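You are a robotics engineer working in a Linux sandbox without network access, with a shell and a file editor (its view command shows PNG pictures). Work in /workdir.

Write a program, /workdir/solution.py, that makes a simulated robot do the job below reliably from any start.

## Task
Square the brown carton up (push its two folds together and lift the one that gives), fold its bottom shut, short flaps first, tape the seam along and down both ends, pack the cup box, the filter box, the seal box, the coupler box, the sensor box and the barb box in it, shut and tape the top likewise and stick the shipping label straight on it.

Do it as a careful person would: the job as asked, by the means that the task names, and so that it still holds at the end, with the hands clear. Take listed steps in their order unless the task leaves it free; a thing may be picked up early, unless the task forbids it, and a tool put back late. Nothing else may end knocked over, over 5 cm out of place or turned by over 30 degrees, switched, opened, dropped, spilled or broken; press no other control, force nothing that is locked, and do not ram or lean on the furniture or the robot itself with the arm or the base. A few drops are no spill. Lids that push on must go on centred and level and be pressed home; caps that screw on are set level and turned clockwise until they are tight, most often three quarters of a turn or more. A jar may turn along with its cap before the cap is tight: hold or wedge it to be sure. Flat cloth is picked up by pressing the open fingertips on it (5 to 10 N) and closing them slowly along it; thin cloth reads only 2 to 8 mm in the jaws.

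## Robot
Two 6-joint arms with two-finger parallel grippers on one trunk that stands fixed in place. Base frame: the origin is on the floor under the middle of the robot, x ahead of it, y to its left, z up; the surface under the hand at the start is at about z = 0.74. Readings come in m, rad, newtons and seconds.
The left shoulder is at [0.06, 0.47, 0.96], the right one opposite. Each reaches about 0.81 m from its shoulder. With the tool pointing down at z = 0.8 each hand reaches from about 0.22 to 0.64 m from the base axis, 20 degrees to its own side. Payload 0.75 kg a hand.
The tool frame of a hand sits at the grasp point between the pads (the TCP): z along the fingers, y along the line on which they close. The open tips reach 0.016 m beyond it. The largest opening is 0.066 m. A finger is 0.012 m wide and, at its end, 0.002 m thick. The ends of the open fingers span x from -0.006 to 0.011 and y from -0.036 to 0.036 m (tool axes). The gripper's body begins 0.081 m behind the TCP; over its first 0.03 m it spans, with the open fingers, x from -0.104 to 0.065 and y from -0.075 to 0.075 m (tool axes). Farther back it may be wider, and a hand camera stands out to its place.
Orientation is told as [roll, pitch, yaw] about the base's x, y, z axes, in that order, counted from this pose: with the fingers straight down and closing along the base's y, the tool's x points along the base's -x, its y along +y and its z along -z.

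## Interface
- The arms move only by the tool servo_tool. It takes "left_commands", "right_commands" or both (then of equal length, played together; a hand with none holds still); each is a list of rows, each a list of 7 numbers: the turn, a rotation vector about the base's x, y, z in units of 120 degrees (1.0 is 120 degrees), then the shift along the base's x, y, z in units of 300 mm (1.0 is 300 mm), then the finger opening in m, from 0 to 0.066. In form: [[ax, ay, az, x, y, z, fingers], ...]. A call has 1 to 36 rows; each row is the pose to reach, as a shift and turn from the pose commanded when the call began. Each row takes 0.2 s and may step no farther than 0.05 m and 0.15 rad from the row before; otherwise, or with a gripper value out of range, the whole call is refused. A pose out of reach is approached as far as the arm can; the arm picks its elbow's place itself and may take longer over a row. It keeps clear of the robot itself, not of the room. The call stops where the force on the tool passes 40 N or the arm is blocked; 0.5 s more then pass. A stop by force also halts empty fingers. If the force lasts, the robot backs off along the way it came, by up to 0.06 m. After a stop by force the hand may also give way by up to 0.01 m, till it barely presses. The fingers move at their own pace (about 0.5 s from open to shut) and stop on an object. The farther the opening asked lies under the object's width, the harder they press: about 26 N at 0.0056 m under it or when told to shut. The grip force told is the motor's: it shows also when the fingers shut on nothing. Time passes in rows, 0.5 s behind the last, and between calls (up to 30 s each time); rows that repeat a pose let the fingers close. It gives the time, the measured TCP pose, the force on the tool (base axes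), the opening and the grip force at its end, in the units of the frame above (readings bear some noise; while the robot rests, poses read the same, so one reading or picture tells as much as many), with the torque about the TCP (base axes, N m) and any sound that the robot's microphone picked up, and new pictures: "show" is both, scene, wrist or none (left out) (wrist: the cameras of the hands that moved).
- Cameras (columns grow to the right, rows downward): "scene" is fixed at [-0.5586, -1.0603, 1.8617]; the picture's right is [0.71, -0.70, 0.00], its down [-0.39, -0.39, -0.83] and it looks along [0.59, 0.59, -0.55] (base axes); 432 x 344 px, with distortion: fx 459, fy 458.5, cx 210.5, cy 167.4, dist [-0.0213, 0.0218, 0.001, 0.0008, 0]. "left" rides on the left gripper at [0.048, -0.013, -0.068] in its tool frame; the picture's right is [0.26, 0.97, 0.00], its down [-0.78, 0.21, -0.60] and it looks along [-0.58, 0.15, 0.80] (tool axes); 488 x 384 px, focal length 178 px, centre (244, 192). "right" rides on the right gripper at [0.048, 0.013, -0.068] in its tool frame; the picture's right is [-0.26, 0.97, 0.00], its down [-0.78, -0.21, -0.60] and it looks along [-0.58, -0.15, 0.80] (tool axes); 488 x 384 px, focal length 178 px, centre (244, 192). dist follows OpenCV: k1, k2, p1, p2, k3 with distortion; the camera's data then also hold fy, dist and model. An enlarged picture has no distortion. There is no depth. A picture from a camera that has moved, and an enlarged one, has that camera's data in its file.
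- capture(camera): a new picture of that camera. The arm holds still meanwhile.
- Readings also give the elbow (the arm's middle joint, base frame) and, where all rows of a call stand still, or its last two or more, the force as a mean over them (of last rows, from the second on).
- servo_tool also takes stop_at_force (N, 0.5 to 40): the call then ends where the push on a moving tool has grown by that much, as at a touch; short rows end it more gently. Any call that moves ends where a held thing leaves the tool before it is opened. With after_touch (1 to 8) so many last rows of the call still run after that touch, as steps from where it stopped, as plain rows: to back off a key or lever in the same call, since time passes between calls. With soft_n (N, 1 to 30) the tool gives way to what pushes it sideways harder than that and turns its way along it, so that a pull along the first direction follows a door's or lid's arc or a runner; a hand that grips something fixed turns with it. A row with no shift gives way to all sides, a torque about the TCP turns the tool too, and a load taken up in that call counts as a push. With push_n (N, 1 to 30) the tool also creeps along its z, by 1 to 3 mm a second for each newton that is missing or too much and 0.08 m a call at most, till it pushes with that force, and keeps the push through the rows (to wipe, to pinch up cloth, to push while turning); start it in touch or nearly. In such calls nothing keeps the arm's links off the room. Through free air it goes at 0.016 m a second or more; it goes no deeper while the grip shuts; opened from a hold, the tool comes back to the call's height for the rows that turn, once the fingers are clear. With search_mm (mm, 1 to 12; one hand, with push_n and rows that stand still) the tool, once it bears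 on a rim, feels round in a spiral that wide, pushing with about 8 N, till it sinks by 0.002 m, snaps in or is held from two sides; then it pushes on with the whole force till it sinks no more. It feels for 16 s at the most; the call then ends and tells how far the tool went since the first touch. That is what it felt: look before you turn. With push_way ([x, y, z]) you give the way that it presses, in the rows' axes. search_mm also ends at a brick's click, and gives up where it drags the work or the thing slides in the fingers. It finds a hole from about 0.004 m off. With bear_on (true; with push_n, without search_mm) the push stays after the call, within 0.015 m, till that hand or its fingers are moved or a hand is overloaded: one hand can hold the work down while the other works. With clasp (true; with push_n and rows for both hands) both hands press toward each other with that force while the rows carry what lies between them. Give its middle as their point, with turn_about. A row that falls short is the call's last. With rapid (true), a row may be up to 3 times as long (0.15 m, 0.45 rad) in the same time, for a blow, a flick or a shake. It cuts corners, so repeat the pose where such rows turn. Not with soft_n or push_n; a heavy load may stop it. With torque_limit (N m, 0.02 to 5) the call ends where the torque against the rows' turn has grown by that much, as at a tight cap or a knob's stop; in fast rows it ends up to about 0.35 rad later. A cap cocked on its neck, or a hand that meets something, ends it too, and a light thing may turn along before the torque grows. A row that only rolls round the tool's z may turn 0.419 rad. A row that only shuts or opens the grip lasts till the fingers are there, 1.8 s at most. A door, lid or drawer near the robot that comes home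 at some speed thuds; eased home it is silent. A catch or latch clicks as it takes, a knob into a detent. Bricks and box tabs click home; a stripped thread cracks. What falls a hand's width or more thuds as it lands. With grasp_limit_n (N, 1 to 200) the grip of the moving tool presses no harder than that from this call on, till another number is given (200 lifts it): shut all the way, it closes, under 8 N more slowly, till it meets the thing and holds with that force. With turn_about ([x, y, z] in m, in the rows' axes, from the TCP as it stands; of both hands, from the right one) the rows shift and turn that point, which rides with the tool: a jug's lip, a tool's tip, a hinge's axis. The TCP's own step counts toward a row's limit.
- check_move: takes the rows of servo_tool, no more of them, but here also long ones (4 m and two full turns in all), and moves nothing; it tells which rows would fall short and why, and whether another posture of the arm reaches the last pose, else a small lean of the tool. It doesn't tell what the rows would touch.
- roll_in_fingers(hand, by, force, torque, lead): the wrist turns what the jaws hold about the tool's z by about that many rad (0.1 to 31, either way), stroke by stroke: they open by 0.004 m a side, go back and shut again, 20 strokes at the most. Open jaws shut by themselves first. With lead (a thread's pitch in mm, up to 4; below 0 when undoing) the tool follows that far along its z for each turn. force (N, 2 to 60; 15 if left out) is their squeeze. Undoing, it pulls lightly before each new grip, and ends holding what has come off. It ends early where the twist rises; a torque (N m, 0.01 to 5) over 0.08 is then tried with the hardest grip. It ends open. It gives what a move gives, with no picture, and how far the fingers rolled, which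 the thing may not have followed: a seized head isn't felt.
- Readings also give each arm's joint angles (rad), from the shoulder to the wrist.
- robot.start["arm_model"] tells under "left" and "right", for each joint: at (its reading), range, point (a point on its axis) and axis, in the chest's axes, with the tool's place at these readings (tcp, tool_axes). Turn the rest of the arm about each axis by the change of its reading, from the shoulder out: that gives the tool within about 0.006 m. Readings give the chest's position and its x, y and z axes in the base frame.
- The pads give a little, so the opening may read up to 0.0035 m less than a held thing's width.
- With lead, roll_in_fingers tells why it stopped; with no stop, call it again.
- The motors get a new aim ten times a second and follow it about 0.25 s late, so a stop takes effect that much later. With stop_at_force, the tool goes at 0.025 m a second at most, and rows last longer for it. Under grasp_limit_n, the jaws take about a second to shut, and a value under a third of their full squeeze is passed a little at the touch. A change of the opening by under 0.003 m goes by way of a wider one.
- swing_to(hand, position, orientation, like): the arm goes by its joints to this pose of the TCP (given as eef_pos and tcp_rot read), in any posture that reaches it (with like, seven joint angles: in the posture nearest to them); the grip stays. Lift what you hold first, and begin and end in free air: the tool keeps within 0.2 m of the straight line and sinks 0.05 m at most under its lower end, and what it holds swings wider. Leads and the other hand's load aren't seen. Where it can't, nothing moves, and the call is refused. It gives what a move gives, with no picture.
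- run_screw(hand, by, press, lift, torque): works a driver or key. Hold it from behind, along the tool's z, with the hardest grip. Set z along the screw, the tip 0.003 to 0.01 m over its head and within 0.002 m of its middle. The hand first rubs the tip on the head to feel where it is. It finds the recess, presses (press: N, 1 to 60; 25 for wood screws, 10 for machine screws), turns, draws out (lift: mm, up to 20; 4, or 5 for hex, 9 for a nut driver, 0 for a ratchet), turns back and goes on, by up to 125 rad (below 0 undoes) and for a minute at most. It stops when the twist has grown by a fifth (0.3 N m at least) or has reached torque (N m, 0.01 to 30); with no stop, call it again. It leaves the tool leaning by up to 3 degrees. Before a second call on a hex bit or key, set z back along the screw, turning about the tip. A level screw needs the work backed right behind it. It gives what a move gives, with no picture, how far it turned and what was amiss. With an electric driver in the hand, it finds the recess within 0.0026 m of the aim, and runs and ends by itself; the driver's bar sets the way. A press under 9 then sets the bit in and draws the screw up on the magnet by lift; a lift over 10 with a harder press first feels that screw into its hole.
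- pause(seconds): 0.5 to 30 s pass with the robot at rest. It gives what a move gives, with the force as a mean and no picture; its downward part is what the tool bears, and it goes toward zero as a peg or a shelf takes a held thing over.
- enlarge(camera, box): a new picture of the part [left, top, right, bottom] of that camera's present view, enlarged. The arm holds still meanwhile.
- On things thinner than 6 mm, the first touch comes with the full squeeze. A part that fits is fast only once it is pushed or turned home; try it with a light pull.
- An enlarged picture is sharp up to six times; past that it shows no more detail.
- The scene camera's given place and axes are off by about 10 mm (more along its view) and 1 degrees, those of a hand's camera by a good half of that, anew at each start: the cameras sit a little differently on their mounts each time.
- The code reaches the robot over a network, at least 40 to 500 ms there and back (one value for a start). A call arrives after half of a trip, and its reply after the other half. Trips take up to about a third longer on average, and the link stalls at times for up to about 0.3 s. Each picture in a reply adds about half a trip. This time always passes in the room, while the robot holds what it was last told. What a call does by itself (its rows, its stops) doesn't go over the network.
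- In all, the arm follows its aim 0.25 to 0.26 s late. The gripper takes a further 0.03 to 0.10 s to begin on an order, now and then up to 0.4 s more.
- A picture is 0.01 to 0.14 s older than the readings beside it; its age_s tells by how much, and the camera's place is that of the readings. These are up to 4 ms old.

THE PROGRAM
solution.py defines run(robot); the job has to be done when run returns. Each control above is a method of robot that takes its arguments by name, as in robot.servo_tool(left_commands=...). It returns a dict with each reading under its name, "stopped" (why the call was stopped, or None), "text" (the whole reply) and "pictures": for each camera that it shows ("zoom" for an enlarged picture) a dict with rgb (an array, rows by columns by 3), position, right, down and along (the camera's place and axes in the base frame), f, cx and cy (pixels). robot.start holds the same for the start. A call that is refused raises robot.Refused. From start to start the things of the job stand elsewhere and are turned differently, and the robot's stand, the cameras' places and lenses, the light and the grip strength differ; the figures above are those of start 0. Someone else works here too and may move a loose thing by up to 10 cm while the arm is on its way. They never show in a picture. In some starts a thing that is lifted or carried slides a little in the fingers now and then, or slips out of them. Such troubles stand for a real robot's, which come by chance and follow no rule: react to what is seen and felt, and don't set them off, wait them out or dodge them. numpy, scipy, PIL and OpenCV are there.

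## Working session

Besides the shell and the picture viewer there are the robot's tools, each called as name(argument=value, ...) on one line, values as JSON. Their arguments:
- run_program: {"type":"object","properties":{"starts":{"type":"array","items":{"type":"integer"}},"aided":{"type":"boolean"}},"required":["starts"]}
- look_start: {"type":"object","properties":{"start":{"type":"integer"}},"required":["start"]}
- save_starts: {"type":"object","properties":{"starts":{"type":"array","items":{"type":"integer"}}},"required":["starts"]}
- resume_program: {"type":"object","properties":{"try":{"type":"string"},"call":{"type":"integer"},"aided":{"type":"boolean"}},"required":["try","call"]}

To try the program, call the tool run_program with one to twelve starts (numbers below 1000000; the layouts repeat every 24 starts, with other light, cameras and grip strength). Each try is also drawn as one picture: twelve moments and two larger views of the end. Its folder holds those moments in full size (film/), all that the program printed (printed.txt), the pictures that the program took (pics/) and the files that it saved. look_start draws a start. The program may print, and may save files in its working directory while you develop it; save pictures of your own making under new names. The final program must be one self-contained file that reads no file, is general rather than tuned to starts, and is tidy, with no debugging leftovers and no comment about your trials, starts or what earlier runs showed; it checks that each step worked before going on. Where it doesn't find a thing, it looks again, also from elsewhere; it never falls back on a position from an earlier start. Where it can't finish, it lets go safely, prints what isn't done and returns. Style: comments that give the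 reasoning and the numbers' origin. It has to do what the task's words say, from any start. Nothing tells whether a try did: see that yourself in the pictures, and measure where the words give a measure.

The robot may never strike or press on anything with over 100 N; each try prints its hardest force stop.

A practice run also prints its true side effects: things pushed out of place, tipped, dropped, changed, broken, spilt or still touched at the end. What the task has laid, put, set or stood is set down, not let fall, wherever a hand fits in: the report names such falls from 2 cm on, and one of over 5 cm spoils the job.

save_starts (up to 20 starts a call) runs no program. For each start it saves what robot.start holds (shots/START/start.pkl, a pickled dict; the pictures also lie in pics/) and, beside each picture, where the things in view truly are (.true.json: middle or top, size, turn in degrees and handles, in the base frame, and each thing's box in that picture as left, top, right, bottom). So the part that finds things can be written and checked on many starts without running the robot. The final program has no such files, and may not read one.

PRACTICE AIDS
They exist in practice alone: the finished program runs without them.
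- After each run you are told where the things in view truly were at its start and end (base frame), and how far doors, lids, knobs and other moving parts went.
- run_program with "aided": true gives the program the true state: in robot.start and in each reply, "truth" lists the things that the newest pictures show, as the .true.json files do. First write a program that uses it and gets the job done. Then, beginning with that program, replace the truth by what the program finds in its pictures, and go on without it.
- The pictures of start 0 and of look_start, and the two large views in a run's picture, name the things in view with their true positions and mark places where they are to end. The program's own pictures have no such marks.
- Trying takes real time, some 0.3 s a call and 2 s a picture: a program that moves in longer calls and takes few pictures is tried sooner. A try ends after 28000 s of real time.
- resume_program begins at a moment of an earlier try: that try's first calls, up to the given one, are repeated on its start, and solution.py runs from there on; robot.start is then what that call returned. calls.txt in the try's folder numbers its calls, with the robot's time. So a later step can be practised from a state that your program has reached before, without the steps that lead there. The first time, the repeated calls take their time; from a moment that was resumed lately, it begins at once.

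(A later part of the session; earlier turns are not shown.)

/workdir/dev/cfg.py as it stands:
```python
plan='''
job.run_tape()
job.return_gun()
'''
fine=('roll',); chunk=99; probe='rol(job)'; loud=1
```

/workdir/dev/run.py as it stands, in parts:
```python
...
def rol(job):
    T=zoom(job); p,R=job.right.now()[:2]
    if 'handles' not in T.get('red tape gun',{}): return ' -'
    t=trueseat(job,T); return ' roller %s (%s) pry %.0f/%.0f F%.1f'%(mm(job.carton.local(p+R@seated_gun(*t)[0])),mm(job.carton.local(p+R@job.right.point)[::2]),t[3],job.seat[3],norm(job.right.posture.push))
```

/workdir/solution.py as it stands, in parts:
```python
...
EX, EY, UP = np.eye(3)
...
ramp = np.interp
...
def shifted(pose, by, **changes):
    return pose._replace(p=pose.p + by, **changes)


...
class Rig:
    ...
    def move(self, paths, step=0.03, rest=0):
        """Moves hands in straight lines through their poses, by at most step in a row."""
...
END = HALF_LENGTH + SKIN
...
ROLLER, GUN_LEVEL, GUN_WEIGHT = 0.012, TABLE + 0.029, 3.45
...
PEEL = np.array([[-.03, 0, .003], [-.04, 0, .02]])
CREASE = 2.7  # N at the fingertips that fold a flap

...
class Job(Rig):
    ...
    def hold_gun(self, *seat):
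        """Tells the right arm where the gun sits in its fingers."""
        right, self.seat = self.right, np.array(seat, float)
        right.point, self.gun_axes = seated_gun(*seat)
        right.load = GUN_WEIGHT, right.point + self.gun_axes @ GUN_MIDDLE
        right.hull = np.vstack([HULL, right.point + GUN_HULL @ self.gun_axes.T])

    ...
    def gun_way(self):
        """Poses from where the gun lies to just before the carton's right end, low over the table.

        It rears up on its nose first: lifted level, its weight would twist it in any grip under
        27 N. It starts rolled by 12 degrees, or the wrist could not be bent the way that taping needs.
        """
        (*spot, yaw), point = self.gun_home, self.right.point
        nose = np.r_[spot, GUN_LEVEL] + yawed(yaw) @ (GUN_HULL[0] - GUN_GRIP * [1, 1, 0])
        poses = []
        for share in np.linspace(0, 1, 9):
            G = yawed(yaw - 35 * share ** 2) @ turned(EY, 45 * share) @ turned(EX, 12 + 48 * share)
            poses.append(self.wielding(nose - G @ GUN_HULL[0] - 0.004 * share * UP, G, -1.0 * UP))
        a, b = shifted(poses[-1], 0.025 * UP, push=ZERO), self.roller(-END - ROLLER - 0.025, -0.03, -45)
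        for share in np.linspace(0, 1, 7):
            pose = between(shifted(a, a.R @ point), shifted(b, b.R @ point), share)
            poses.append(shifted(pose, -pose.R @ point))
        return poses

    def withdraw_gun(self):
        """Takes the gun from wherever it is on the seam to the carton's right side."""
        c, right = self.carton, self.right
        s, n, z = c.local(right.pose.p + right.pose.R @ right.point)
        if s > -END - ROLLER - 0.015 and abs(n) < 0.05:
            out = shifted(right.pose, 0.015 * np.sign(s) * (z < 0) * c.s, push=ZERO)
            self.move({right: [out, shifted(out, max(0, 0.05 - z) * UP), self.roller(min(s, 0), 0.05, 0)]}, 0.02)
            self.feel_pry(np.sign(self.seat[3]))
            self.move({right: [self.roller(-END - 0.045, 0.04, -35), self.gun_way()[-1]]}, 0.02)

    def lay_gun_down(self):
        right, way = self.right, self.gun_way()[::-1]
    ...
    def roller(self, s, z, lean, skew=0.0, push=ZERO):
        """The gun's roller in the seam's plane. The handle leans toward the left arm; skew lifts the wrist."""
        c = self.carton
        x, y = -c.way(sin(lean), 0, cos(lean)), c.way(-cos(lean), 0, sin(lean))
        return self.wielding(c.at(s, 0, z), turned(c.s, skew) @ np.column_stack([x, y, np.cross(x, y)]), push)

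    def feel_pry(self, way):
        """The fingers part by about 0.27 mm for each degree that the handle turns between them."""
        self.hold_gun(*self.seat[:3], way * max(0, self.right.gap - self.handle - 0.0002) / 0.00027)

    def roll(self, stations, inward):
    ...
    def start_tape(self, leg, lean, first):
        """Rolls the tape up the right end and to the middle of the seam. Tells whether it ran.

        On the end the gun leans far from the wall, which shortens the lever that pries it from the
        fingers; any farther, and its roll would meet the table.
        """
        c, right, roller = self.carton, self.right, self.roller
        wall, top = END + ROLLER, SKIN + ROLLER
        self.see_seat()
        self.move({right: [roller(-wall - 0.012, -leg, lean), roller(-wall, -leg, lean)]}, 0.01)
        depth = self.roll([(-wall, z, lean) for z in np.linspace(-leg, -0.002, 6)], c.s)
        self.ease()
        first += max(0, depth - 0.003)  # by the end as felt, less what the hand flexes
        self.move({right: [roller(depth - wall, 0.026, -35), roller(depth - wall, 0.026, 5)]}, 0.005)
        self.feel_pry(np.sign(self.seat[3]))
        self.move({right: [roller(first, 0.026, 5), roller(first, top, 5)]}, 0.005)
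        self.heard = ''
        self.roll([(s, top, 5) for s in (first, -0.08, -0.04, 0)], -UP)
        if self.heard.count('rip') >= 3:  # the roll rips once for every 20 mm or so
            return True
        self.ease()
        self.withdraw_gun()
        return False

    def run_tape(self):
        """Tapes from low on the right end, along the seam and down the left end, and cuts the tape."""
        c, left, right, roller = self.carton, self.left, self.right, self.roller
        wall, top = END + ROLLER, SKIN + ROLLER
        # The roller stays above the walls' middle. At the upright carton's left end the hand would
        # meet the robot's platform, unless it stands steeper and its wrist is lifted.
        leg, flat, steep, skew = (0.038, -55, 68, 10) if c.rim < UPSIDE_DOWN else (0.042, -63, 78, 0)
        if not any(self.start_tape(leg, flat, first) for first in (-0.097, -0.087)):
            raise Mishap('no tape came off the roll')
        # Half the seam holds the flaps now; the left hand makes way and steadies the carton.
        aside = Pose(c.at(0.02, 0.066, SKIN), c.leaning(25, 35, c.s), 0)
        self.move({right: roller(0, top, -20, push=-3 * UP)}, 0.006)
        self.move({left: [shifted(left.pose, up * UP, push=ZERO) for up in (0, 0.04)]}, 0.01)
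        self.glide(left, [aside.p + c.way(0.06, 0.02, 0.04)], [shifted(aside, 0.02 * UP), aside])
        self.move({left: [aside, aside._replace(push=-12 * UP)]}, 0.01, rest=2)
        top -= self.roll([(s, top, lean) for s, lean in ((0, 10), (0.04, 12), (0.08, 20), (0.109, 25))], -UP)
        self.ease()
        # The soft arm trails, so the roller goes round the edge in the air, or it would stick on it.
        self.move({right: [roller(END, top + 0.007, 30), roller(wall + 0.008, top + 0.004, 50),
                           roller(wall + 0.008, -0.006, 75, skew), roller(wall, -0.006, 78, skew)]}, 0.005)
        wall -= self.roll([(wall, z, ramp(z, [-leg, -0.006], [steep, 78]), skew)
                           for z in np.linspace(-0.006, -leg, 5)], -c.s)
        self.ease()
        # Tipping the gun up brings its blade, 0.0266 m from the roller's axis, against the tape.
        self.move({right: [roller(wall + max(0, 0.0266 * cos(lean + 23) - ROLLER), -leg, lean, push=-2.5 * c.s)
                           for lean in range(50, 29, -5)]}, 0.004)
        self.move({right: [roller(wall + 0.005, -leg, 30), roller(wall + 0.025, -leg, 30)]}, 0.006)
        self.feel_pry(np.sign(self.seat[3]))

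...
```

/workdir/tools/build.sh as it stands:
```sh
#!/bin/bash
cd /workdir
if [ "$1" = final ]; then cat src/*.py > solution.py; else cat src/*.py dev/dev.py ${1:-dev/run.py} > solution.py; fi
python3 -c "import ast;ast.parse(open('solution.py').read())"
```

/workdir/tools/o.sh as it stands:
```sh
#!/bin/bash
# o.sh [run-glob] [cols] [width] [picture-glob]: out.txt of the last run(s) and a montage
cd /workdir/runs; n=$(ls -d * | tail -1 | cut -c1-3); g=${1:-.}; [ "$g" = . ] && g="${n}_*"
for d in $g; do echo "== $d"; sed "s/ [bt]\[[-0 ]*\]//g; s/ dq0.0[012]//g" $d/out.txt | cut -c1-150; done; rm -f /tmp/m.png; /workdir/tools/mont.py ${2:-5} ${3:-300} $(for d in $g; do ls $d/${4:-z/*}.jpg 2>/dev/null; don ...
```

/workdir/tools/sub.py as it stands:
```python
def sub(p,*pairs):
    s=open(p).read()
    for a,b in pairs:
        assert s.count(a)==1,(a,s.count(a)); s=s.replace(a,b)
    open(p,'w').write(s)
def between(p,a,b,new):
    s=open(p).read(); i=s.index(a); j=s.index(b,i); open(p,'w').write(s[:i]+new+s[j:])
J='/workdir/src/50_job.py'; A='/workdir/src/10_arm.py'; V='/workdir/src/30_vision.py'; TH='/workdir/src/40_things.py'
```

```bash
cd /workdir; cat > /tmp/e.py <<'E'
exec(open('tools/sub.py').read())
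sub(J,('''        """The fingers part by about 0.27 mm for each degree that the handle turns between them."""
        self.hold_gun(*self.seat[:3], way * max(0, self.right.gap - self.handle - 0.0002) / 0.00027)
''','''        """The fingers part by 0.15 to 0.3 mm for each degree that the handle turns between them."""
        parted = self.right.gap - self.handle
        self.hold_gun(*self.seat[:3], way * ramp(parted, [.0002, .0005, .0018, .008], [0, 3, 8.5, 27]))
'''),
("""            self.move({right: [out, shifted(out, max(0, 0.05 - z) * UP), self.roller(min(s, 0), 0.05, 0)]}, 0.02)
            self.feel_pry(np.sign(self.seat[3]))
            self.move({right: [self.roller(-END - 0.045, 0.04, -35), self.gun_way()[-1]]}, 0.02)
""","""            self.move({right: [out, shifted(out, max(0, 0.05 - z) * UP), self.roller(min(s, 0), 0.05, 0)]}, 0.02)
            for s, z, lean in ((-END - 0.045, 0.04, -35), BESIDE_END):
                self.feel_pry(np.sign(self.seat[3]))
                self.move({right: self.roller(s, z, lean)}, 0.02)
"""),
("self.roller(-END - ROLLER - 0.025, -0.03, -45)","self.roller(*BESIDE_END)"),
("CREASE = 2.7","BESIDE_END = -END - ROLLER - 0.025, -0.03, -45  # where the gun waits to begin: s, z and lean\nCREASE = 2.7"),
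("for z in np.linspace(-leg, -0.002, 6)], c.s)","for z in (*np.linspace(-leg, -0.003, 5), -0.003, -0.003)], c.s)"),
("for z in np.linspace(-0.006, -leg, 5)], -c.s)","for z in (-0.006, *np.linspace(0, -leg, 6))], -c.s)"))
E
python3 /tmp/e.py; : > dev/cfg.py; tools/build.sh final; python3 -m pyflakes solution.py 2>&1 | head
```

```text
python3.13: No module named pyflakes
```

run_program(starts=[38,47])

```text
start 38: the program ran to its end; ended at 1324 s after 511 calls; force stops 0; side effects: none; picture: runs/078_start38/film.png
truly, at the start (base frame, m): brown carton middle [0.457, 0.161, 0.742], turned -91.0 degrees; cup box middle [0.569, 0.465, 0.765], turned -74.0 degrees; brown carton inside top [0.415, 0.162, 0.823], turned -91.0 degrees; filter box middle [0.59, 0.371, 0.765], turned -81.0 degrees; seal box middle [0.647, 0.482, 0.765], turned -79.0 degrees; coupler box middle [0.668, 0.389, 0.765], turned -72.0 degrees; sensor box middle [0.725, 0.5, 0.765], turned -73.0 degrees; barb box middle [0.746, 0.406, 0.765], turned -80.0 degrees; shipping label middle [0.503, -0.415, 0.815], turned -114.0 degrees; brown carton back bottom flap middle [0.366, 0.003, 0.751], turned to 0.0 degrees (shut 90.0, open 0.0); brown carton right bottom flap middle [0.369, -0.028, 0.745], turned to -0.0 degrees (shut 90.0, open 0.0); brown carton back wall middle [0.454, 0.001, 0.751], turned to 178.0 degrees (shut 90.0, open 0.0); brown carton right wall middle [0.454, -0.029, 0.745], turned to 2.0 degrees (shut 90.0, open 0.0); brown carton front bottom flap middle [0.369, 0.162, 0.742], turned to 0.0 degrees (shut 90.0, open 0.0); brown carton left bottom flap middle [0.373, 0.193, 0.748], turned to 0.0 degrees (shut 90.0, open 0.0); brown carton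 back top flap middle [0.543, -0.001, 0.751], turned to 0.0 degrees (shut 90.0, open 0.0)
truly, at the end (base frame, m): brown carton middle [0.469, 0.055, 0.79], turned -37.0 degrees; shipping label middle [0.421, -0.055, 0.84], turned -126.0 degrees; label feeder middle [0.527, -0.426, 0.777], turned -114.0 degrees; red tape gun middle [0.521, -0.246, 0.769], turned 0.0 degrees
truly, parts that move: brown carton back bottom flap turns from 90 (shut) to 0 (open) degrees: 0 at the start, -3.2 to 90.3 on the way, 90 at the end; brown carton right bottom flap turns from 90 (shut) to 0 (open) degrees: -0 at the start, -5.5 to 97.2 on the way, 89.7 at the end; brown carton back wall turns from 90 (shut) to 0 (open) degrees: 178 at the start, 45 to 178 on the way, 91.6 at the end; brown carton right wall turns from 90 (shut) to 0 (open) degrees: 2 at the start, 2 to 135 on the way, 88.4 at the end; brown carton front bottom flap turns from 90 (shut) to 0 (open) degrees: 0 at the start, 0 to 90.3 on the way, 90 at the end; brown carton left bottom flap turns from 90 (shut) to 0 (open) degrees: 0 at the start, -5.5 to 95.5 on the way, 89.7 at the end; brown carton back top flap turns from 90 (shut) to 0 (open) degrees: 0 at the start, -84.3 to 90.3 on the way, 90.1 at the end; brown carton left wall turns from 90 (shut) to 0 (open) degrees: 2 at the start, 2 to 123.3 on the way, 88.4 at the end
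Trying to pack the cup box: the cup box is not in the hand.
Done.

start 47: the program ran to its end; ended at 1753 s after 693 calls; force stops 0; side effects: none; picture: runs/078_start47/film.png
truly, at the start (base frame, m): cup box middle [0.581, 0.357, 0.765], turned -172.0 degrees; brown carton inside top [0.486, -0.01, 0.823], turned -90.0 degrees; filter box middle [0.485, 0.349, 0.765], turned -179.0 degrees; seal box middle [0.588, 0.277, 0.765], turned -177.0 degrees; coupler box middle [0.492, 0.269, 0.765], turned -170.0 degrees; sensor box middle [0.594, 0.197, 0.765], turned -171.0 degrees; barb box middle [0.499, 0.189, 0.765], turned -178.0 degrees; shipping label middle [0.572, -0.53, 0.815], turned -90.0 degrees; parts board middle [0.539, 0.281, 0.744], turned -175.0 degrees; brown carton left bottom flap middle [0.444, 0.02, 0.748], turned to 0.0 degrees (shut 90.0, open 0.0); brown carton front bottom flap middle [0.44, -0.01, 0.742], turned to 0.0 degrees (shut 90.0, open 0.0); brown carton back bottom flap middle [0.44, -0.17, 0.751], turned to 0.0 degrees (shut 90.0, open 0.0); brown carton left wall middle [0.528, 0.02, 0.748], turned to 2.0 degrees (shut 90.0, open 0.0); brown carton back wall middle [0.528, -0.17, 0.751], turned to 178.0 degrees (shut 90.0, open 0.0); brown carton left top flap middle [0.613, 0.02, 0.748], turned to 0.0 degrees (shut 90.0, open 0.0); brown carton front top flap middle [0.617, -0.01, 0.742], turned to 0.0 degrees (shut 90.0, open 0.0)
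truly, at the end (base frame, m): brown carton middle [0.508, 0.012, 0.79], turned -42.0 degrees; shipping label middle [0.45, -0.094, 0.84], turned -132.0 degrees; red tape gun middle [0.554, -0.408, 0.769], turned 9.0 degrees; label feeder middle [0.598, -0.53, 0.777], turned -90.0 degrees
truly, parts that move: brown carton left bottom flap turns from 90 (shut) to 0 (open) degrees: 0 at the start, -2.1 to 90.6 on the way, 89.7 at the end; brown carton front bottom flap turns from 90 (shut) to 0 (open) degrees: 0 at the start, 0 to 90.3 on the way, 90 at the end; brown carton back bottom flap turns from 90 (shut) to 0 (open) degrees: 0 at the start, -0.4 to 90.3 on the way, 90 at the end; brown carton left wall turns from 90 (shut) to 0 (open) degrees: 2 at the start, 2 to 135 on the way, 88.6 at the end; brown carton back wall turns from 90 (shut) to 0 (open) degrees: 178 at the start, 45 to 178 on the way, 91.4 at the end; brown carton left top flap turns from 90 (shut) to 0 (open) degrees: 0 at the start, -59.9 to 93.3 on the way, 89.7 at the end; brown carton front top flap turns from 90 (shut) to 0 (open) degrees: 0 at the start, -86 to 90.3 on the way, 89.9 at the end; brown carton back top flap turns from 90 (shut) to 0 (open) degrees: 0 at the start, -84.3 to 90.3 on the way, 90 at the end
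Trying to square the carton up: stopped in row 1 (right hand): the arm was blocked; the commanded pose is now the measured one.
Trying to shut and tape the bottom: the tape does not cover the whole seam.
Trying to shut and tape the bottom: the tape does not cover the whole seam.
Done.
```

View /workdir/runs/078_start47/film.png

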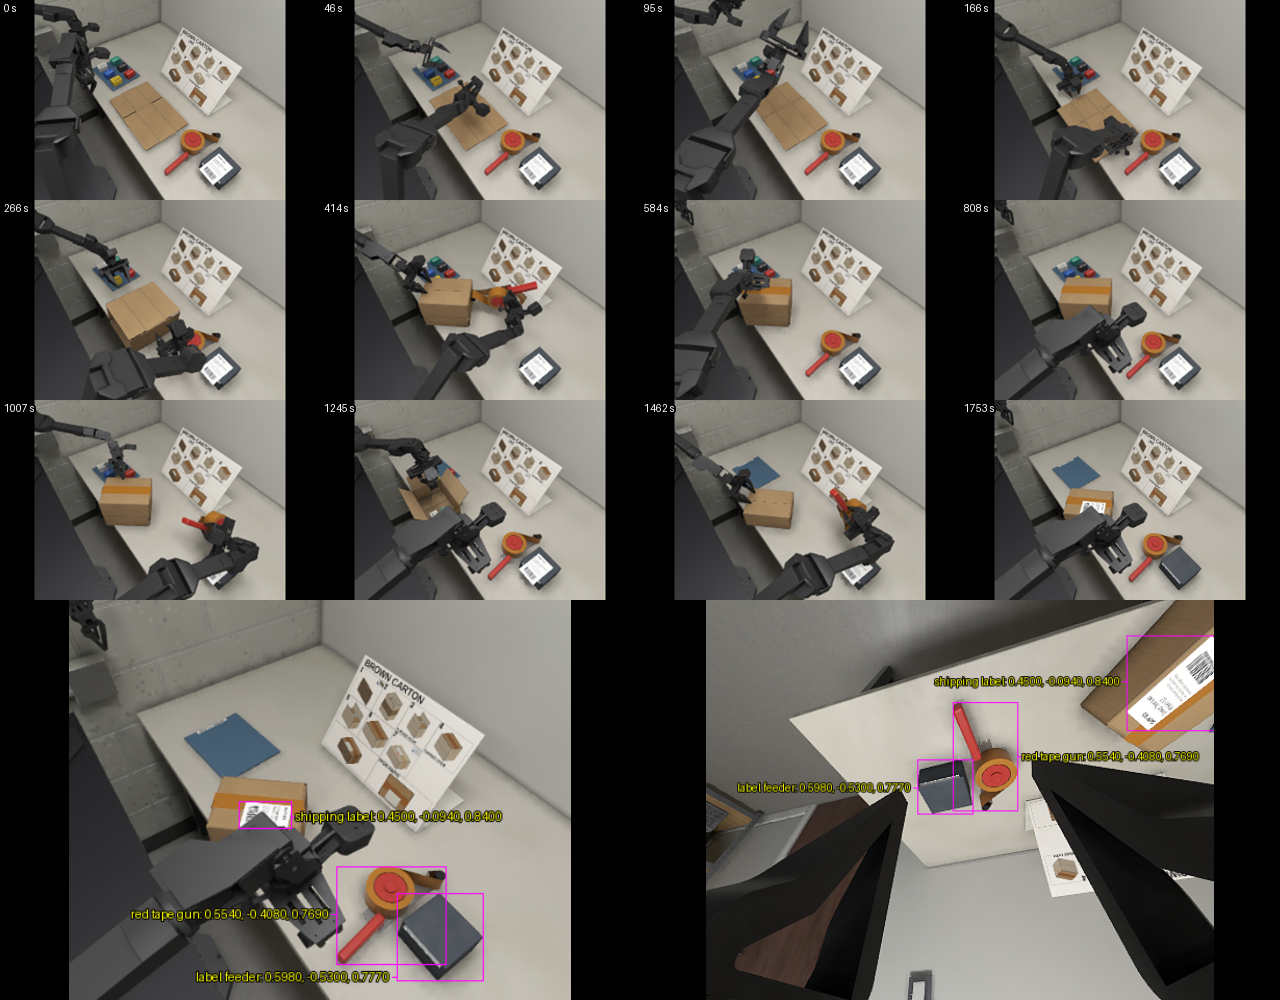

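```bash
cd /workdir/runs/078_start47; ls; ls pics | wc -l; ls pics | tr '\n' ' ' | cut -c1-300; sed -n '1,3p' calls.txt | cut -c1-300; grep -n -i "block" calls.txt | cut -c1-300; cp /workdir/solution.py /workdir/bak/final_078.py
```

```text
calls.txt
film
film.png
pics
printed.txt
solution.py
238
000_left.json 000_left.png 000_right.json 000_right.png 000_scene.json 000_scene.png 004_left.json 004_left.png 005_right.json 005_right.png 009_left.json 009_left.png 010_right.json 010_right.png 016_left.json 016_left.png 017_right.json 017_right.png 026_left.json 026_left.png 027_right.json 027_r
1 0.8 s swing_to
2 1.7 s swing_to
3 4.6 s servo_tool
```

```bash
cd /workdir/runs/078_start47; ls pics/*.png | sed 's/pics.//; s/.png//' | sed -n '34,90p' | tr '\n' ' '; cat /workdir/tools/mont.py
```

```text
088_left 089_right 097_left 098_right 120_left 121_right 135_left 136_right 146_left 147_right 149_left 150_right 160_left 161_right 170_left 171_right 203_right 205_right 215_right 263_right 274_right 277_left 278_right 280_left 281_right 287_left 288_right 300_right 303_right 312_right 361_right 372_right 374_left 375_right 377_left 378_right 385_left 386_right 397_right 400_right 409_right 461_right 472_right 474_left 475_right 478_left 479_right 482_left 483_right 493_left 494_right 510_left 511_right 525_left 526_right 530_left 539_left #!/usr/bin/env python3
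"""mont.py cols width file... -> /tmp/m.png"""
import sys
from PIL import Image, ImageDraw
cols=int(sys.argv[1]); w=int(sys.argv[2]); fs=sys.argv[3:]
if not fs: sys.exit()
h=int(w*0.79)
M=Image.new('RGB',(w*cols,h*((len(fs)+cols-1)//cols)))
for i,f in enumerate(fs):
    im=Image.open(f).convert('RGB'); s=min(w/im.size[0],h/im.size[1])
    im=im.resize((int(im.size[0]*s),int(im.size[1]*s)),Image.LANCZOS)
    ImageDraw.Draw(im).text((3,3),'/'.join(f.replace('/pics','').split('/')[-2:]),fill=(255,255,0))
    M.paste(im,((i%cols)*w,(i//cols)*h))
M.save('/tmp/m.png')
```

```bash
cd /workdir/runs/078_start47/pics; /workdir/tools/mont.py 3 488 280_left.png 377_left.png 478_left.png 281_right.png 378_right.png 479_right.png
```

```text
(no output)
```

View /tmp/m.png

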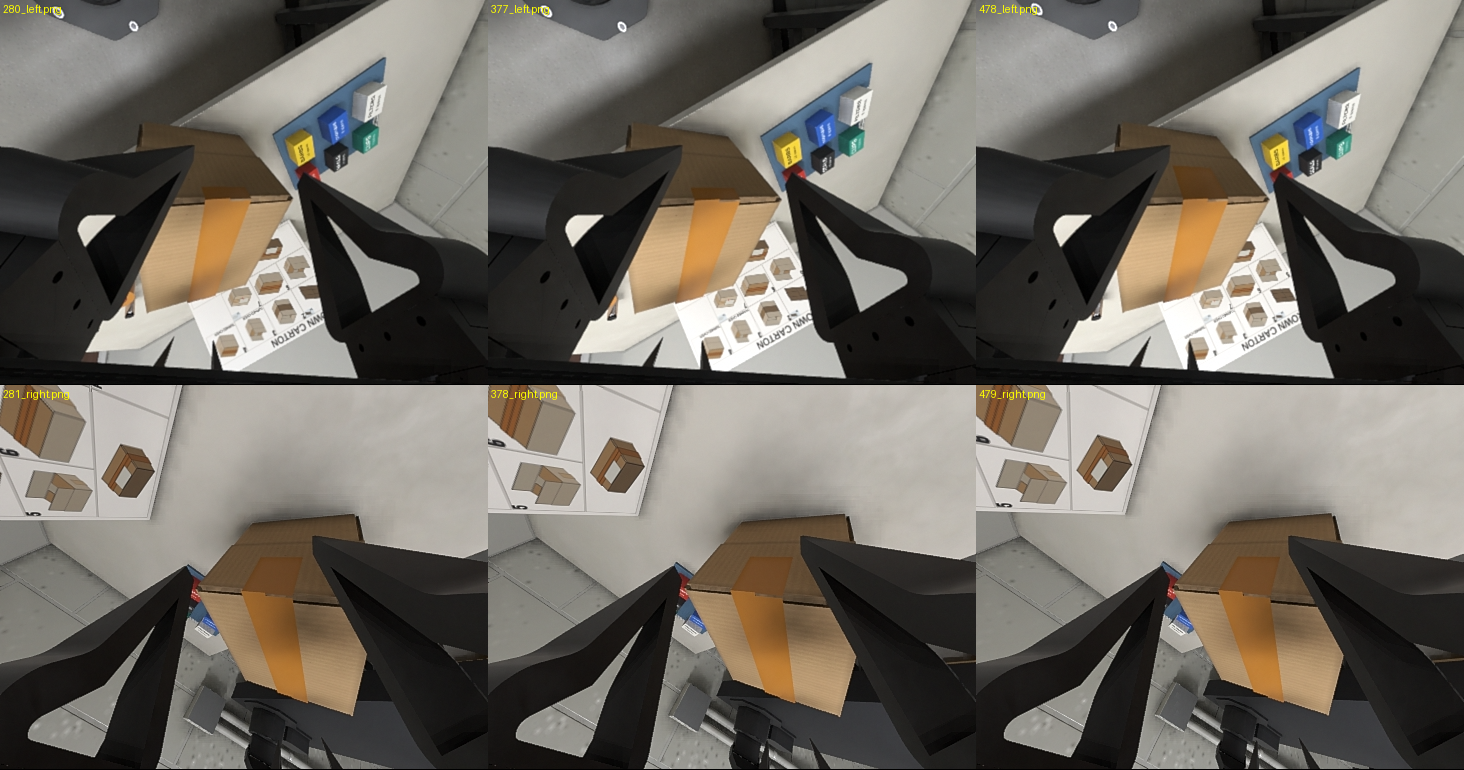

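```bash
cd /workdir; cat > dev/cfg.py <<'E'
fine=('roll',); chunk=99; probe='rol(job)'; stop='check_tape'
E
tools/build.sh
```

```text
(no output)
```

run_program(starts=[47,34], aided=true)

```text
start 47: the program ran to its end; ended at 826 s after 412 calls; force stops 0; side effects: none; picture: runs/079_start47/film.png
truly, at the start (base frame, m): cup box middle [0.581, 0.357, 0.765], turned -172.0 degrees; brown carton inside top [0.486, -0.01, 0.823], turned -90.0 degrees; filter box middle [0.485, 0.349, 0.765], turned -179.0 degrees; seal box middle [0.588, 0.277, 0.765], turned -177.0 degrees; coupler box middle [0.492, 0.269, 0.765], turned -170.0 degrees; sensor box middle [0.594, 0.197, 0.765], turned -171.0 degrees; barb box middle [0.499, 0.189, 0.765], turned -178.0 degrees; shipping label middle [0.572, -0.53, 0.815], turned -90.0 degrees; parts board middle [0.539, 0.281, 0.744], turned -175.0 degrees; brown carton left bottom flap middle [0.444, 0.02, 0.748], turned to 0.0 degrees (shut 90.0, open 0.0); brown carton front bottom flap middle [0.44, -0.01, 0.742], turned to 0.0 degrees (shut 90.0, open 0.0); brown carton back bottom flap middle [0.44, -0.17, 0.751], turned to 0.0 degrees (shut 90.0, open 0.0); brown carton left wall middle [0.528, 0.02, 0.748], turned to 2.0 degrees (shut 90.0, open 0.0); brown carton back wall middle [0.528, -0.17, 0.751], turned to 178.0 degrees (shut 90.0, open 0.0); brown carton left top flap middle [0.613, 0.02, 0.748], turned to 0.0 degrees (shut 90.0, open 0.0); brown carton front top flap middle [0.617, -0.01, 0.742], turned to 0.0 degrees (shut 90.0, open 0.0)
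truly, at the end (base frame, m): brown carton middle [0.413, -0.115, 0.869], turned -37.0 degrees; cup box middle [0.581, 0.357, 0.765], turned -172.0 degrees; brown carton inside top [0.462, -0.05, 0.911], turned -37.0 degrees; filter box middle [0.485, 0.349, 0.765], turned -179.0 degrees; seal box middle [0.588, 0.277, 0.765], turned -177.0 degrees; coupler box middle [0.492, 0.269, 0.765], turned -170.0 degrees; sensor box middle [0.594, 0.197, 0.765], turned -171.0 degrees; barb box middle [0.499, 0.189, 0.765], turned -178.0 degrees; shipping label middle [0.572, -0.53, 0.815], turned -90.0 degrees; brown carton left bottom flap middle [0.407, -0.009, 0.913], turned to 89.7 degrees (shut 90.0, open 0.0); brown carton right bottom flap middle [0.521, -0.094, 0.913], turned to 89.7 degrees (shut 90.0, open 0.0); brown carton left wall middle [0.375, 0.017, 0.869], turned to 88.4 degrees (shut 90.0, open 0.0); brown carton right wall middle [0.553, -0.119, 0.869], turned to 88.4 degrees (shut 90.0, open 0.0); brown carton front bottom flap middle [0.437, -0.083, 0.917], turned to 89.9 degrees (shut 90.0, open 0.0); brown carton back bottom flap middle [0.491, -0.02, 0.917], turned to 90.0 degrees (shut 90.0, open 0.0); brown carton left top flap middle [0.375, 0.017, 0.784], turned to 0.1 degrees (shut 90.0, open 0.0)
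truly, parts that move: brown carton left bottom flap turns from 90 (shut) to 0 (open) degrees: 0 at the start, -3 to 91 on the way, 89.7 at the end; brown carton front bottom flap turns from 90 (shut) to 0 (open) degrees: 0 at the start, -0.3 to 90.3 on the way, 89.9 at the end; brown carton back bottom flap turns from 90 (shut) to 0 (open) degrees: 0 at the start, -0.3 to 90.3 on the way, 90 at the end; brown carton left wall turns from 90 (shut) to 0 (open) degrees: 2 at the start, 2 to 135 on the way, 88.4 at the end; brown carton back wall turns from 90 (shut) to 0 (open) degrees: 178 at the start, 45 to 178 on the way, 91.6 at the end; brown carton left top flap turns from 90 (shut) to 0 (open) degrees: 0 at the start, 0 to 0.2 on the way, 0.1 at the end; brown carton front top flap turns from 90 (shut) to 0 (open) degrees: 0 at the start, -0.3 to 0.9 on the way, 0.9 at the end; brown carton back top flap turns from 90 (shut) to 0 (open) degrees: 0 at the start, -1.3 to 0 on the way, -1 at the end

start 34: the program ran to its end; ended at 590 s after 276 calls; force stops 0; side effects: none; picture: runs/079_start34/film.png
truly, at the start (base frame, m): brown carton middle [0.379, 0.09, 0.742], turned -90.0 degrees; cup box middle [0.592, 0.485, 0.765], turned -171.0 degrees; brown carton inside top [0.336, 0.09, 0.823], turned -90.0 degrees; filter box middle [0.497, 0.474, 0.765], turned -178.0 degrees; seal box middle [0.601, 0.405, 0.765], turned -176.0 degrees; coupler box middle [0.505, 0.395, 0.765], turned -169.0 degrees; sensor box middle [0.609, 0.326, 0.765], turned -170.0 degrees; barb box middle [0.514, 0.315, 0.765], turned -177.0 degrees; shipping label middle [0.422, -0.43, 0.815], turned -90.0 degrees; brown carton front bottom flap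 middle [0.29, 0.09, 0.742], turned to 0.0 degrees (shut 90.0, open 0.0); brown carton back bottom flap middle [0.29, -0.07, 0.751], turned to 0.0 degrees (shut 90.0, open 0.0); brown carton left bottom flap middle [0.294, 0.12, 0.748], turned to 0.0 degrees (shut 90.0, open 0.0); brown carton back wall middle [0.378, -0.07, 0.751], turned to 178.0 degrees (shut 90.0, open 0.0); brown carton left wall middle [0.378, 0.12, 0.748], turned to 2.0 degrees (shut 90.0, open 0.0); brown carton front top flap middle [0.467, 0.09, 0.742], turned to 0.0 degrees (shut 90.0, open 0.0); brown carton left top flap middle [0.463, 0.12, 0.748], turned to 0.0 degrees (shut 90.0, open 0.0)
truly, at the end (base frame, m): brown carton middle [0.349, -0.062, 0.869], turned -32.0 degrees; cup box middle [0.592, 0.485, 0.765], turned -171.0 degrees; brown carton inside top [0.393, 0.007, 0.911], turned -32.0 degrees; filter box middle [0.497, 0.474, 0.765], turned -178.0 degrees; seal box middle [0.601, 0.405, 0.765], turned -176.0 degrees; coupler box middle [0.505, 0.395, 0.765], turned -169.0 degrees; sensor box middle [0.609, 0.326, 0.765], turned -170.0 degrees; barb box middle [0.514, 0.315, 0.765], turned -177.0 degrees; shipping label middle [0.422, -0.43, 0.815], turned -90.0 degrees; brown carton left bottom flap middle [0.334, 0.043, 0.913], turned to 89.7 degrees (shut 90.0, open 0.0); brown carton right bottom flap middle [0.455, -0.031, 0.913], turned to 89.7 degrees (shut 90.0, open 0.0); brown carton left wall middle [0.3, 0.066, 0.869], turned to 88.6 degrees (shut 90.0, open 0.0); brown carton right wall middle [0.489, -0.053, 0.869], turned to 88.6 degrees (shut 90.0, open 0.0); brown carton front bottom flap middle [0.371, -0.028, 0.917], turned to 89.9 degrees (shut 90.0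, open 0.0); brown carton back bottom flap middle [0.418, 0.04, 0.917], turned to 90.0 degrees (shut 90.0, open 0.0); brown carton left top flap middle [0.3, 0.066, 0.784], turned to -0.0 degrees (shut 90.0, open 0.0)
truly, parts that move: brown carton front bottom flap turns from 90 (shut) to 0 (open) degrees: 0 at the start, 0 to 90.3 on the way, 89.9 at the end; brown carton back bottom flap turns from 90 (shut) to 0 (open) degrees: 0 at the start, -2 to 90.3 on the way, 90 at the end; brown carton left bottom flap turns from 90 (shut) to 0 (open) degrees: 0 at the start, -1.5 to 94.7 on the way, 89.7 at the end; brown carton back wall turns from 90 (shut) to 0 (open) degrees: 178 at the start, 45 to 178 on the way, 91.4 at the end; brown carton left wall turns from 90 (shut) to 0 (open) degrees: 2 at the start, 2 to 123.6 on the way, 88.6 at the end; brown carton front top flap turns from 90 (shut) to 0 (open) degrees: 0 at the start, 0 to 0.2 on the way, 0.2 at the end; brown carton left top flap turns from 90 (shut) to 0 (open) degrees: 0 at the start, 0 to 0 on the way, -0 at the end; brown carton back top flap turns from 90 (shut) to 0 (open) degrees: 0 at the start, -0.4 to 0 on the way, -0.4 at the end
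```

```bash
cd /workdir; tools/o.sh . 7 220 | sed 's/    \[[0-9]*\] roll:[0-9]* roller//' | tr '\n' '|'
```

```text
== 079_start34|[69] 126s survey sq2|[77] 154s slide_flat C 371 117 742 y-87 t0|[97] 199s crack_open C 372 118 742 y-88 t0 sq16|[107] 237s open_sleeve C 379 7 742 y-88 t0|[120] 265s stand_up C 309 4 869 y-90 t90 sq|[130] 287s bring_to_gun C 345 -63 869 y-35 t90|[139] 309s fold_short_flaps C 343 -63 869 y-35 t90 b[92 95 0 -0]|[164] 368s hold_seam C 347 -62 869 y-33 t90 b[shut]|[174] 402s take_gun C 347 -63 869 y-33 t90 GUN -2 15 d4 p0|   seat 3 6 d3.8 p0.0 true -3 15 d4.4 p0.1 q0.85| -127 11 -39 (-121 -41) pry -0/0 F4.0| -128 13 -43 (-121 -41) pry -1/-0 F5.0| -127 12 -40 (-121 -40) pry -1/-0 F6.0| r -127 11 -36 (-120 -35) pry -1/-0 F6.0| -127 14 -27 (-120 -27) pry -1/-0 F6.0| -127 13 -21 (-119 -17) pry -2/-0 F6.0| r -126 11 -13 (-119 -8) pry -4/-2 F6.0| -126 12 -7 (-119 -6) pry -5/-4 F6.0| -126 11 -4 (-120 -6) pry -6/-6 F6.0| <6 p-6> -97 12 14 (-95 9) pry -1/-0 F4.0| r -96 13 14 (-93 8) pry -1/0 F5.0| -96 14 14 (-93 8) pry -1/0 F6.0| r -86 12 14 (-85 9) pry -1/0 F6.0| rr -48 14 14 (-45 9) pry -1/0 F6.0| rr -8 13 14 (-5 9) pry -1/0 F6.0| <5 p0> r 0 8 14 (0 11) pry -0/0 F4.0| r -2 9 14 (-1 10) pry -0/0 F5.0| -0 9 14 (-1 10) pry -0/0 F6.0| rr 37 9 14 (36 9) pry 0/0 F6.0| rrr 77 11 14 (76 9) pry -0/-0 F6.0| r 107 10 14 (106 11) pry 0/-0 F6.0| <3 p-0> r 124 10 -2 (120 -4) pry -0/0 F4.0| 124 10 -5 (119 -4) pry 1/0 F5.0| 125 10 -7 (118 -4) pry 1/0 F6.0| 123 8 -5 (116 -1) pry 2/0 F6.0| 123 9 -9 (116 -5) pry 5/3 F6.0| 122 8 -9 (118 -11) pry 5/6 F6.0| 123 10 -15 (119 -19) pry 6/7 F5.9| r 122 7 -23 (119 -28) pry 5/7 F5.9| 122 7 -32 (118 -36) pry 6/7 F5.9| <7 p7> snap[253] 526s run_tape C 349 -64 869 y-33 t90 GUN -2 13 d3 p7|   seat 2 4 d2.5 p0.0 true -4 14 d2.9 p0.3 q0.86|[268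] 572s return_gun C 349 -62 869 y-32 t90| tint19  tint17 [276] 588s check_tape|real 549s|== 079_start47|[69] 115s survey C 529 -10 742 y-90 t0|[77] 141s slide_flat C 454 -25 742 y-88 t0 sq2|[97] 184s crack_open C 454 -20 742 y-88 t0 sq15|    [103] open_sleeve:286 l 30 23 8 dq0.06 g3 r 33 -46 18 dq0.11 g42|  [104] stops so far: 1; stopped in row 1 (right hand): the arm was blocked; the commanded pose is now the measured one|!! open_sleeve: stopped in row 1 (right hand): the arm was blocked; the commanded pose is now the measured one|Trying to square the carton up: stopped in row 1 (right hand): the arm was blocked; the commanded pose is now the measured one.|  [106] stops so far: 1|  [107] stops so far: 1|  [108] stops so far: 1|  [109] stops so far: 1|  [110] stops so far: 1|  [111] stops so far: 1|  [114] stops so far: 1|   see carton: 462 -100 [88. 21.] q0.71 0.71 0.83|  [117] stops so far: 1|  [118] stops so far: 1|  [119] stops so far: 1|  [120] stops so far: 1|  [121] stops so far: 1|  [122] stops so far: 1|[123] 258s open_sleeve b[- - 1 -0] t[- - 0 -1] sq83|  [124] stops so far: 1|  [127] stops so far: 1|  [130] stops so far: 1|  [131] stops so far: 1|  [132] stops so far: 1|  [133] stops so far: 1|  [134] stops so far: 1|  [135] stops so far: 1|[136] 284s stand_up C 372 -1 869 y-88 t90 b[-1 1 - -0] t[0 1 - -] sq|  [137] stops so far: 1|  [140] stops so far: 1|  [141] stops so far: 1|  [142] stops so far: 1|  [143] stops so far: 1|  [144] stops so far: 1|  [145] stops so far: 1|[146] 305s bring_to_gun C 404 -110 869 y-42 t90 b[0 -0 1 -0]|  [147] stops so far: 1|  [150] stops so far: 1|  [151] stops so far: 1|  [152] stops so far: 1|  [153] stops so far: 1|  [154] stops so far: 1|[155] 326s fold_short_flaps C 403 -109 869 y-42 t90 b[90 94 1 -0]|  [156] stops so far: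 1|  [157] stops so far: 1|  [158] stops so far: 1|  [159] stops so far: 1|  [160] stops so far: 1|  [161] stops so far: 1|  [162] stops so far: 1|  [163] stops so far: 1|  [164] stops so far: 1|  [165] stops so far: 1|  [166] stops so far: 1|  [167] stops so far: 1|  [168] stops so far: 1|  [169] stops so far: 1|  [170] stops so far: 1|  [171] stops so far: 1|  [172] stops so far: 1|  [173] stops so far: 1|  [174] stops so far: 1|  [175] stops so far: 1|  [176] stops so far: 1|  [177] stops so far: 1|[179] 376s hold_seam C 406 -112 869 y-41 t90 b[shut]|  [180] stops so far: 1|  [182] stops so far: 1|  [183] stops so far: 1|  [184] stops so far: 1|  [185] stops so far: 1|  [186] stops so far: 1|  [187] stops so far: 1|  [188] stops so far: 1|[189] 409s take_gun C 405 -112 869 y-40 t90 GUN -2 22 d4 p0|  [190] stops so far: 1|   seat 4 5 d2.8 p0.0 true -2 22 d3.6 p0.3 q0.89|  [192] stops so far: 1|  [193] rip; stops so far: 1| -126 20 -39 (-121 -41) pry -0/0 F4.0|  [195] stops so far: 1| -127 19 -40 (-121 -39) pry -1/-0 F5.0|  [197] stops so far: 1| -126 19 -37 (-120 -38) pry -0/-0 F6.0|  [199] stops so far: 1| -126 17 -37 (-119 -35) pry -2/-0 F6.0|  [201] rip; stops so far: 1| -126 17 -30 (-119 -27) pry -4/-2 F6.0|  [203] stops so far: 1| -126 17 -20 (-119 -18) pry -6/-4 F6.0|  [205] rip; stops so far: 1| -125 20 -5 (-120 -7) pry -6/-6 F6.0|  [207] stops so far: 1| -125 16 -5 (-120 -6) pry -7/-7 F5.9|  [209] stops so far: 1| -125 16 -4 (-119 -5) pry -7/-6 F6.0| <6 p-6>  [211] stops so far: 1|  [212] stops so far: 1|  [213] stops so far: 1|  [214] stops so far: 1|  [215] stops so far: 1| -94 15 14 (-94 9) pry -1/-1 F4.0|  [217] rip; stops so far: 1| -95 18 15 (-92 9) pry 0/1 F5.0|  [219] stops so far: 1| -95 16 14 (-92 9) pry -0/1 F5.9|  [221] rip; stops so far: 1| -89 16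 14 (-86 9) pry 0/1 F5.9|  [223] rip, rip; stops so far: 1| -48 17 14 (-46 10) pry 0/1 F5.9|  [225] rip; stops so far: 1| -8 14 14 (-5 10) pry -0/1 F5.9| <4 p1>  [227] stops so far: 1|  [228] stops so far: 1|  [229] stops so far: 1|  [230] stops so far: 1|  [231] stops so far: 1| -3 14 15 (-0 10) pry -0/1 F4.0|  [233] stops so far: 1| -2 13 14 (-1 9) pry 0/1 F5.0|  [235] stops so far: 1| -2 15 14 (-0 10) pry 0/1 F6.0|  [237] rip, rip; stops so far: 1| 34 12 14 (36 10) pry 0/1 F6.0|  [239] rip, rip, rip; stops so far: 1| 83 11 14 (77 11) pry 0/-1 F6.0|  [241] rip; stops so far: 1| 122 7 4 (116 1) pry 0/-1 F6.0| <13 p-1>  [243] stops so far: 1|  [244] stops so far: 1|  [245] stops so far: 1|  [246] rip; stops so far: 1| 125 12 -3 (118 -1) pry 0/-1 F4.0|  [248] stops so far: 1| 124 13 -4 (118 -4) pry 2/1 F5.0|  [250] stops so far: 1| 124 13 -3 (117 -2) pry 4/3 F5.9|  [252] stops so far: 1| 125 13 -3 (116 0) pry 8/6 F5.9|  [254] rip; stops so far: 1| 87 13 15 (84 -1) pry 4/9 F5.7| <15 p5>  [256] stops so far: 1|  [257] snap; stops so far: 1|  [258] stops so far: 1|  [259] stops so far: 1|[260] 513s run_tape C 408 -113 869 y-40 t90 GUN -3 14 d3 p3|  [261] stops so far: 1|  [262] stops so far: 1|  [263] stops so far: 1|   seat 3 2 d0.8 p0.0 true -5 20 d2.3 p0.7 q0.91|  [265] stops so far: 1|  [266] stops so far: 1|  [267] stops so far: 1|  [268] stops so far: 1|  [269] stops so far: 1|  [270] stops so far: 1|  [271] stops so far: 1|  [272] stops so far: 1|  [273] stops so far: 1|[275] 558s return_gun C 408 -112 869 y-40 t90 t[- - - -1]|  [276] stops so far: 1|  [279] stops so far: 1| tint0  tint13 !! check_tape: the tape does not cover the whole seam|Trying to shut and tape the bottom: the tape does not cover the whole seam.|  [283] stops so far: 1|  [284] stops so far: 1|  [285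] stops so far: 1|  [286] stops so far: 1|  [287] stops so far: 1|  [290] stops so far: 1|  [291] stops so far: 1|  [292] stops so far: 1|  [293] stops so far: 1|  [294] stops so far: 1|  [295] stops so far: 1|  [296] stops so far: 1|  [297] stops so far: 1|  [298] stops so far: 1|  [299] stops so far: 1|[301] 621s hold_seam C 408 -113 869 y-40 t90|  [302] stops so far: 1|  [304] stops so far: 1|  [305] stops so far: 1|  [306] stops so far: 1|  [307] stops so far: 1|  [308] stops so far: 1|  [309] stops so far: 1|  [310] stops so far: 1|[311] 654s take_gun GUN -1 22 d3 p0|  [312] stops so far: 1|   seat 6 4 d2.0 p0.0 true -1 22 d3.2 p-0.1 q0.87|  [314] stops so far: 1|  [315] stops so far: 1| -126 21 -39 (-119 -41) pry -0/0 F4.0|  [317] rip; stops so far: 1| -126 19 -41 (-119 -40) pry -1/-0 F5.0|  [319] stops so far: 1| -126 19 -40 (-119 -40) pry -2/-1 F5.9|  [321] rip; stops so far: 1| -126 17 -35 (-119 -36) pry -3/-2 F5.9|  [323] stops so far: 1| -126 21 -25 (-120 -27) pry -3/-3 F5.9|  [325] rip; stops so far: 1| -125 19 -16 (-118 -15) pry -3/-2 F5.9|  [327] stops so far: 1| -125 20 -8 (-116 -5) pry -4/-2 F5.9|  [329] stops so far: 1| -125 21 -4 (-118 -5) pry -5/-4 F5.9|  [331] stops so far: 1| -125 21 -4 (-117 -5) pry -6/-5 F5.9| <8 p-6>  [333] stops so far: 1|  [334] stops so far: 1|  [335] stops so far: 1|  [336] stops so far: 1|  [337] stops so far: 1| -94 18 16 (-95 10) pry 0/-0 F4.0|  [339] rip; stops so far: 1| -95 18 14 (-93 8) pry -1/0 F5.0|  [341] stops so far: 1| -95 18 14 (-93 8) pry -1/0 F6.0|  [343] rip; stops so far: 1| -87 19 14 (-85 8) pry -1/0 F6.0|  [345] rip; stops so far: 1| -47 18 14 (-46 9) pry -0/0 F6.0|  [347] rip, rip; stops so far: 1| -8 17 14 (-6 8) pry -1/0 F6.0| <6 p0>  [349] stops so far: 1|  [350] stops so far: 1|  [351] stops so far: 1|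  [352] stops so far: 1|  [353] stops so far: 1| 2 15 14 (-0 8) pry 0/0 F4.0|  [355] stops so far: 1| 3 15 14 (1 8) pry 0/0 F5.0|  [357] stops so far: 1| 2 17 14 (2 8) pry -0/0 F5.9|  [359] rip; stops so far: 1| 37 13 14 (36 9) pry -0/0 F5.9|  [361] rip, rip, rip; stops so far: 1| 78 13 14 (75 9) pry 0/-0 F5.9|  [363] rip; stops so far: 1| 109 14 15 (107 10) pry -0/-0 F5.9| <4 p-0>  [365] stops so far: 1|  [366] stops so far: 1|  [367] stops so far: 1|  [368] rip; stops so far: 1| 124 14 3 (119 0) pry -0/0 F4.0|  [370] stops so far: 1| 126 14 1 (119 -0) pry -0/0 F5.0|  [372] stops so far: 1| 124 14 1 (117 1) pry 0/0 F5.9|  [374] stops so far: 1| 124 14 0 (115 4) pry 2/0 F5.9|  [376] stops so far: 1| 124 14 -0 (116 1) pry 3/2 F5.9|  [378] stops so far: 1| 122 12 -2 (116 -9) pry 2/4 F5.9|  [380] stops so far: 1| 121 11 -12 (116 -19) pry 3/4 F5.9|  [382] rip; stops so far: 1| 122 11 -23 (117 -28) pry 4/5 F5.9|  [384] stops so far: 1| 122 10 -32 (116 -34) pry 4/5 F5.9| <9 p5>  [386] stops so far: 1|  [387] snap; stops so far: 1|  [388] stops so far: 1|  [389] stops so far: 1|[390] 766s run_tape C 413 -116 869 y-38 t90 GUN 0 15 d3 p7|  [391] stops so far: 1|  [392] stops so far: 1|  [393] stops so far: 1|   seat 8 2 d0.0 p0.0 true 1 20 d1.4 p0.4 q0.89|  [395] stops so far: 1|  [396] stops so far: 1|  [397] stops so far: 1|  [398] stops so far: 1|  [399] stops so far: 1|  [400] stops so far: 1|  [401] stops so far: 1|  [402] stops so far: 1|  [403] stops so far: 1|[405] 811s return_gun C 413 -115 869 y-37 t90|  [406] stops so far: 1|  [409] stops so far: 1| tint16  tint14 [412] 824s check_tape|real 990s|
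```

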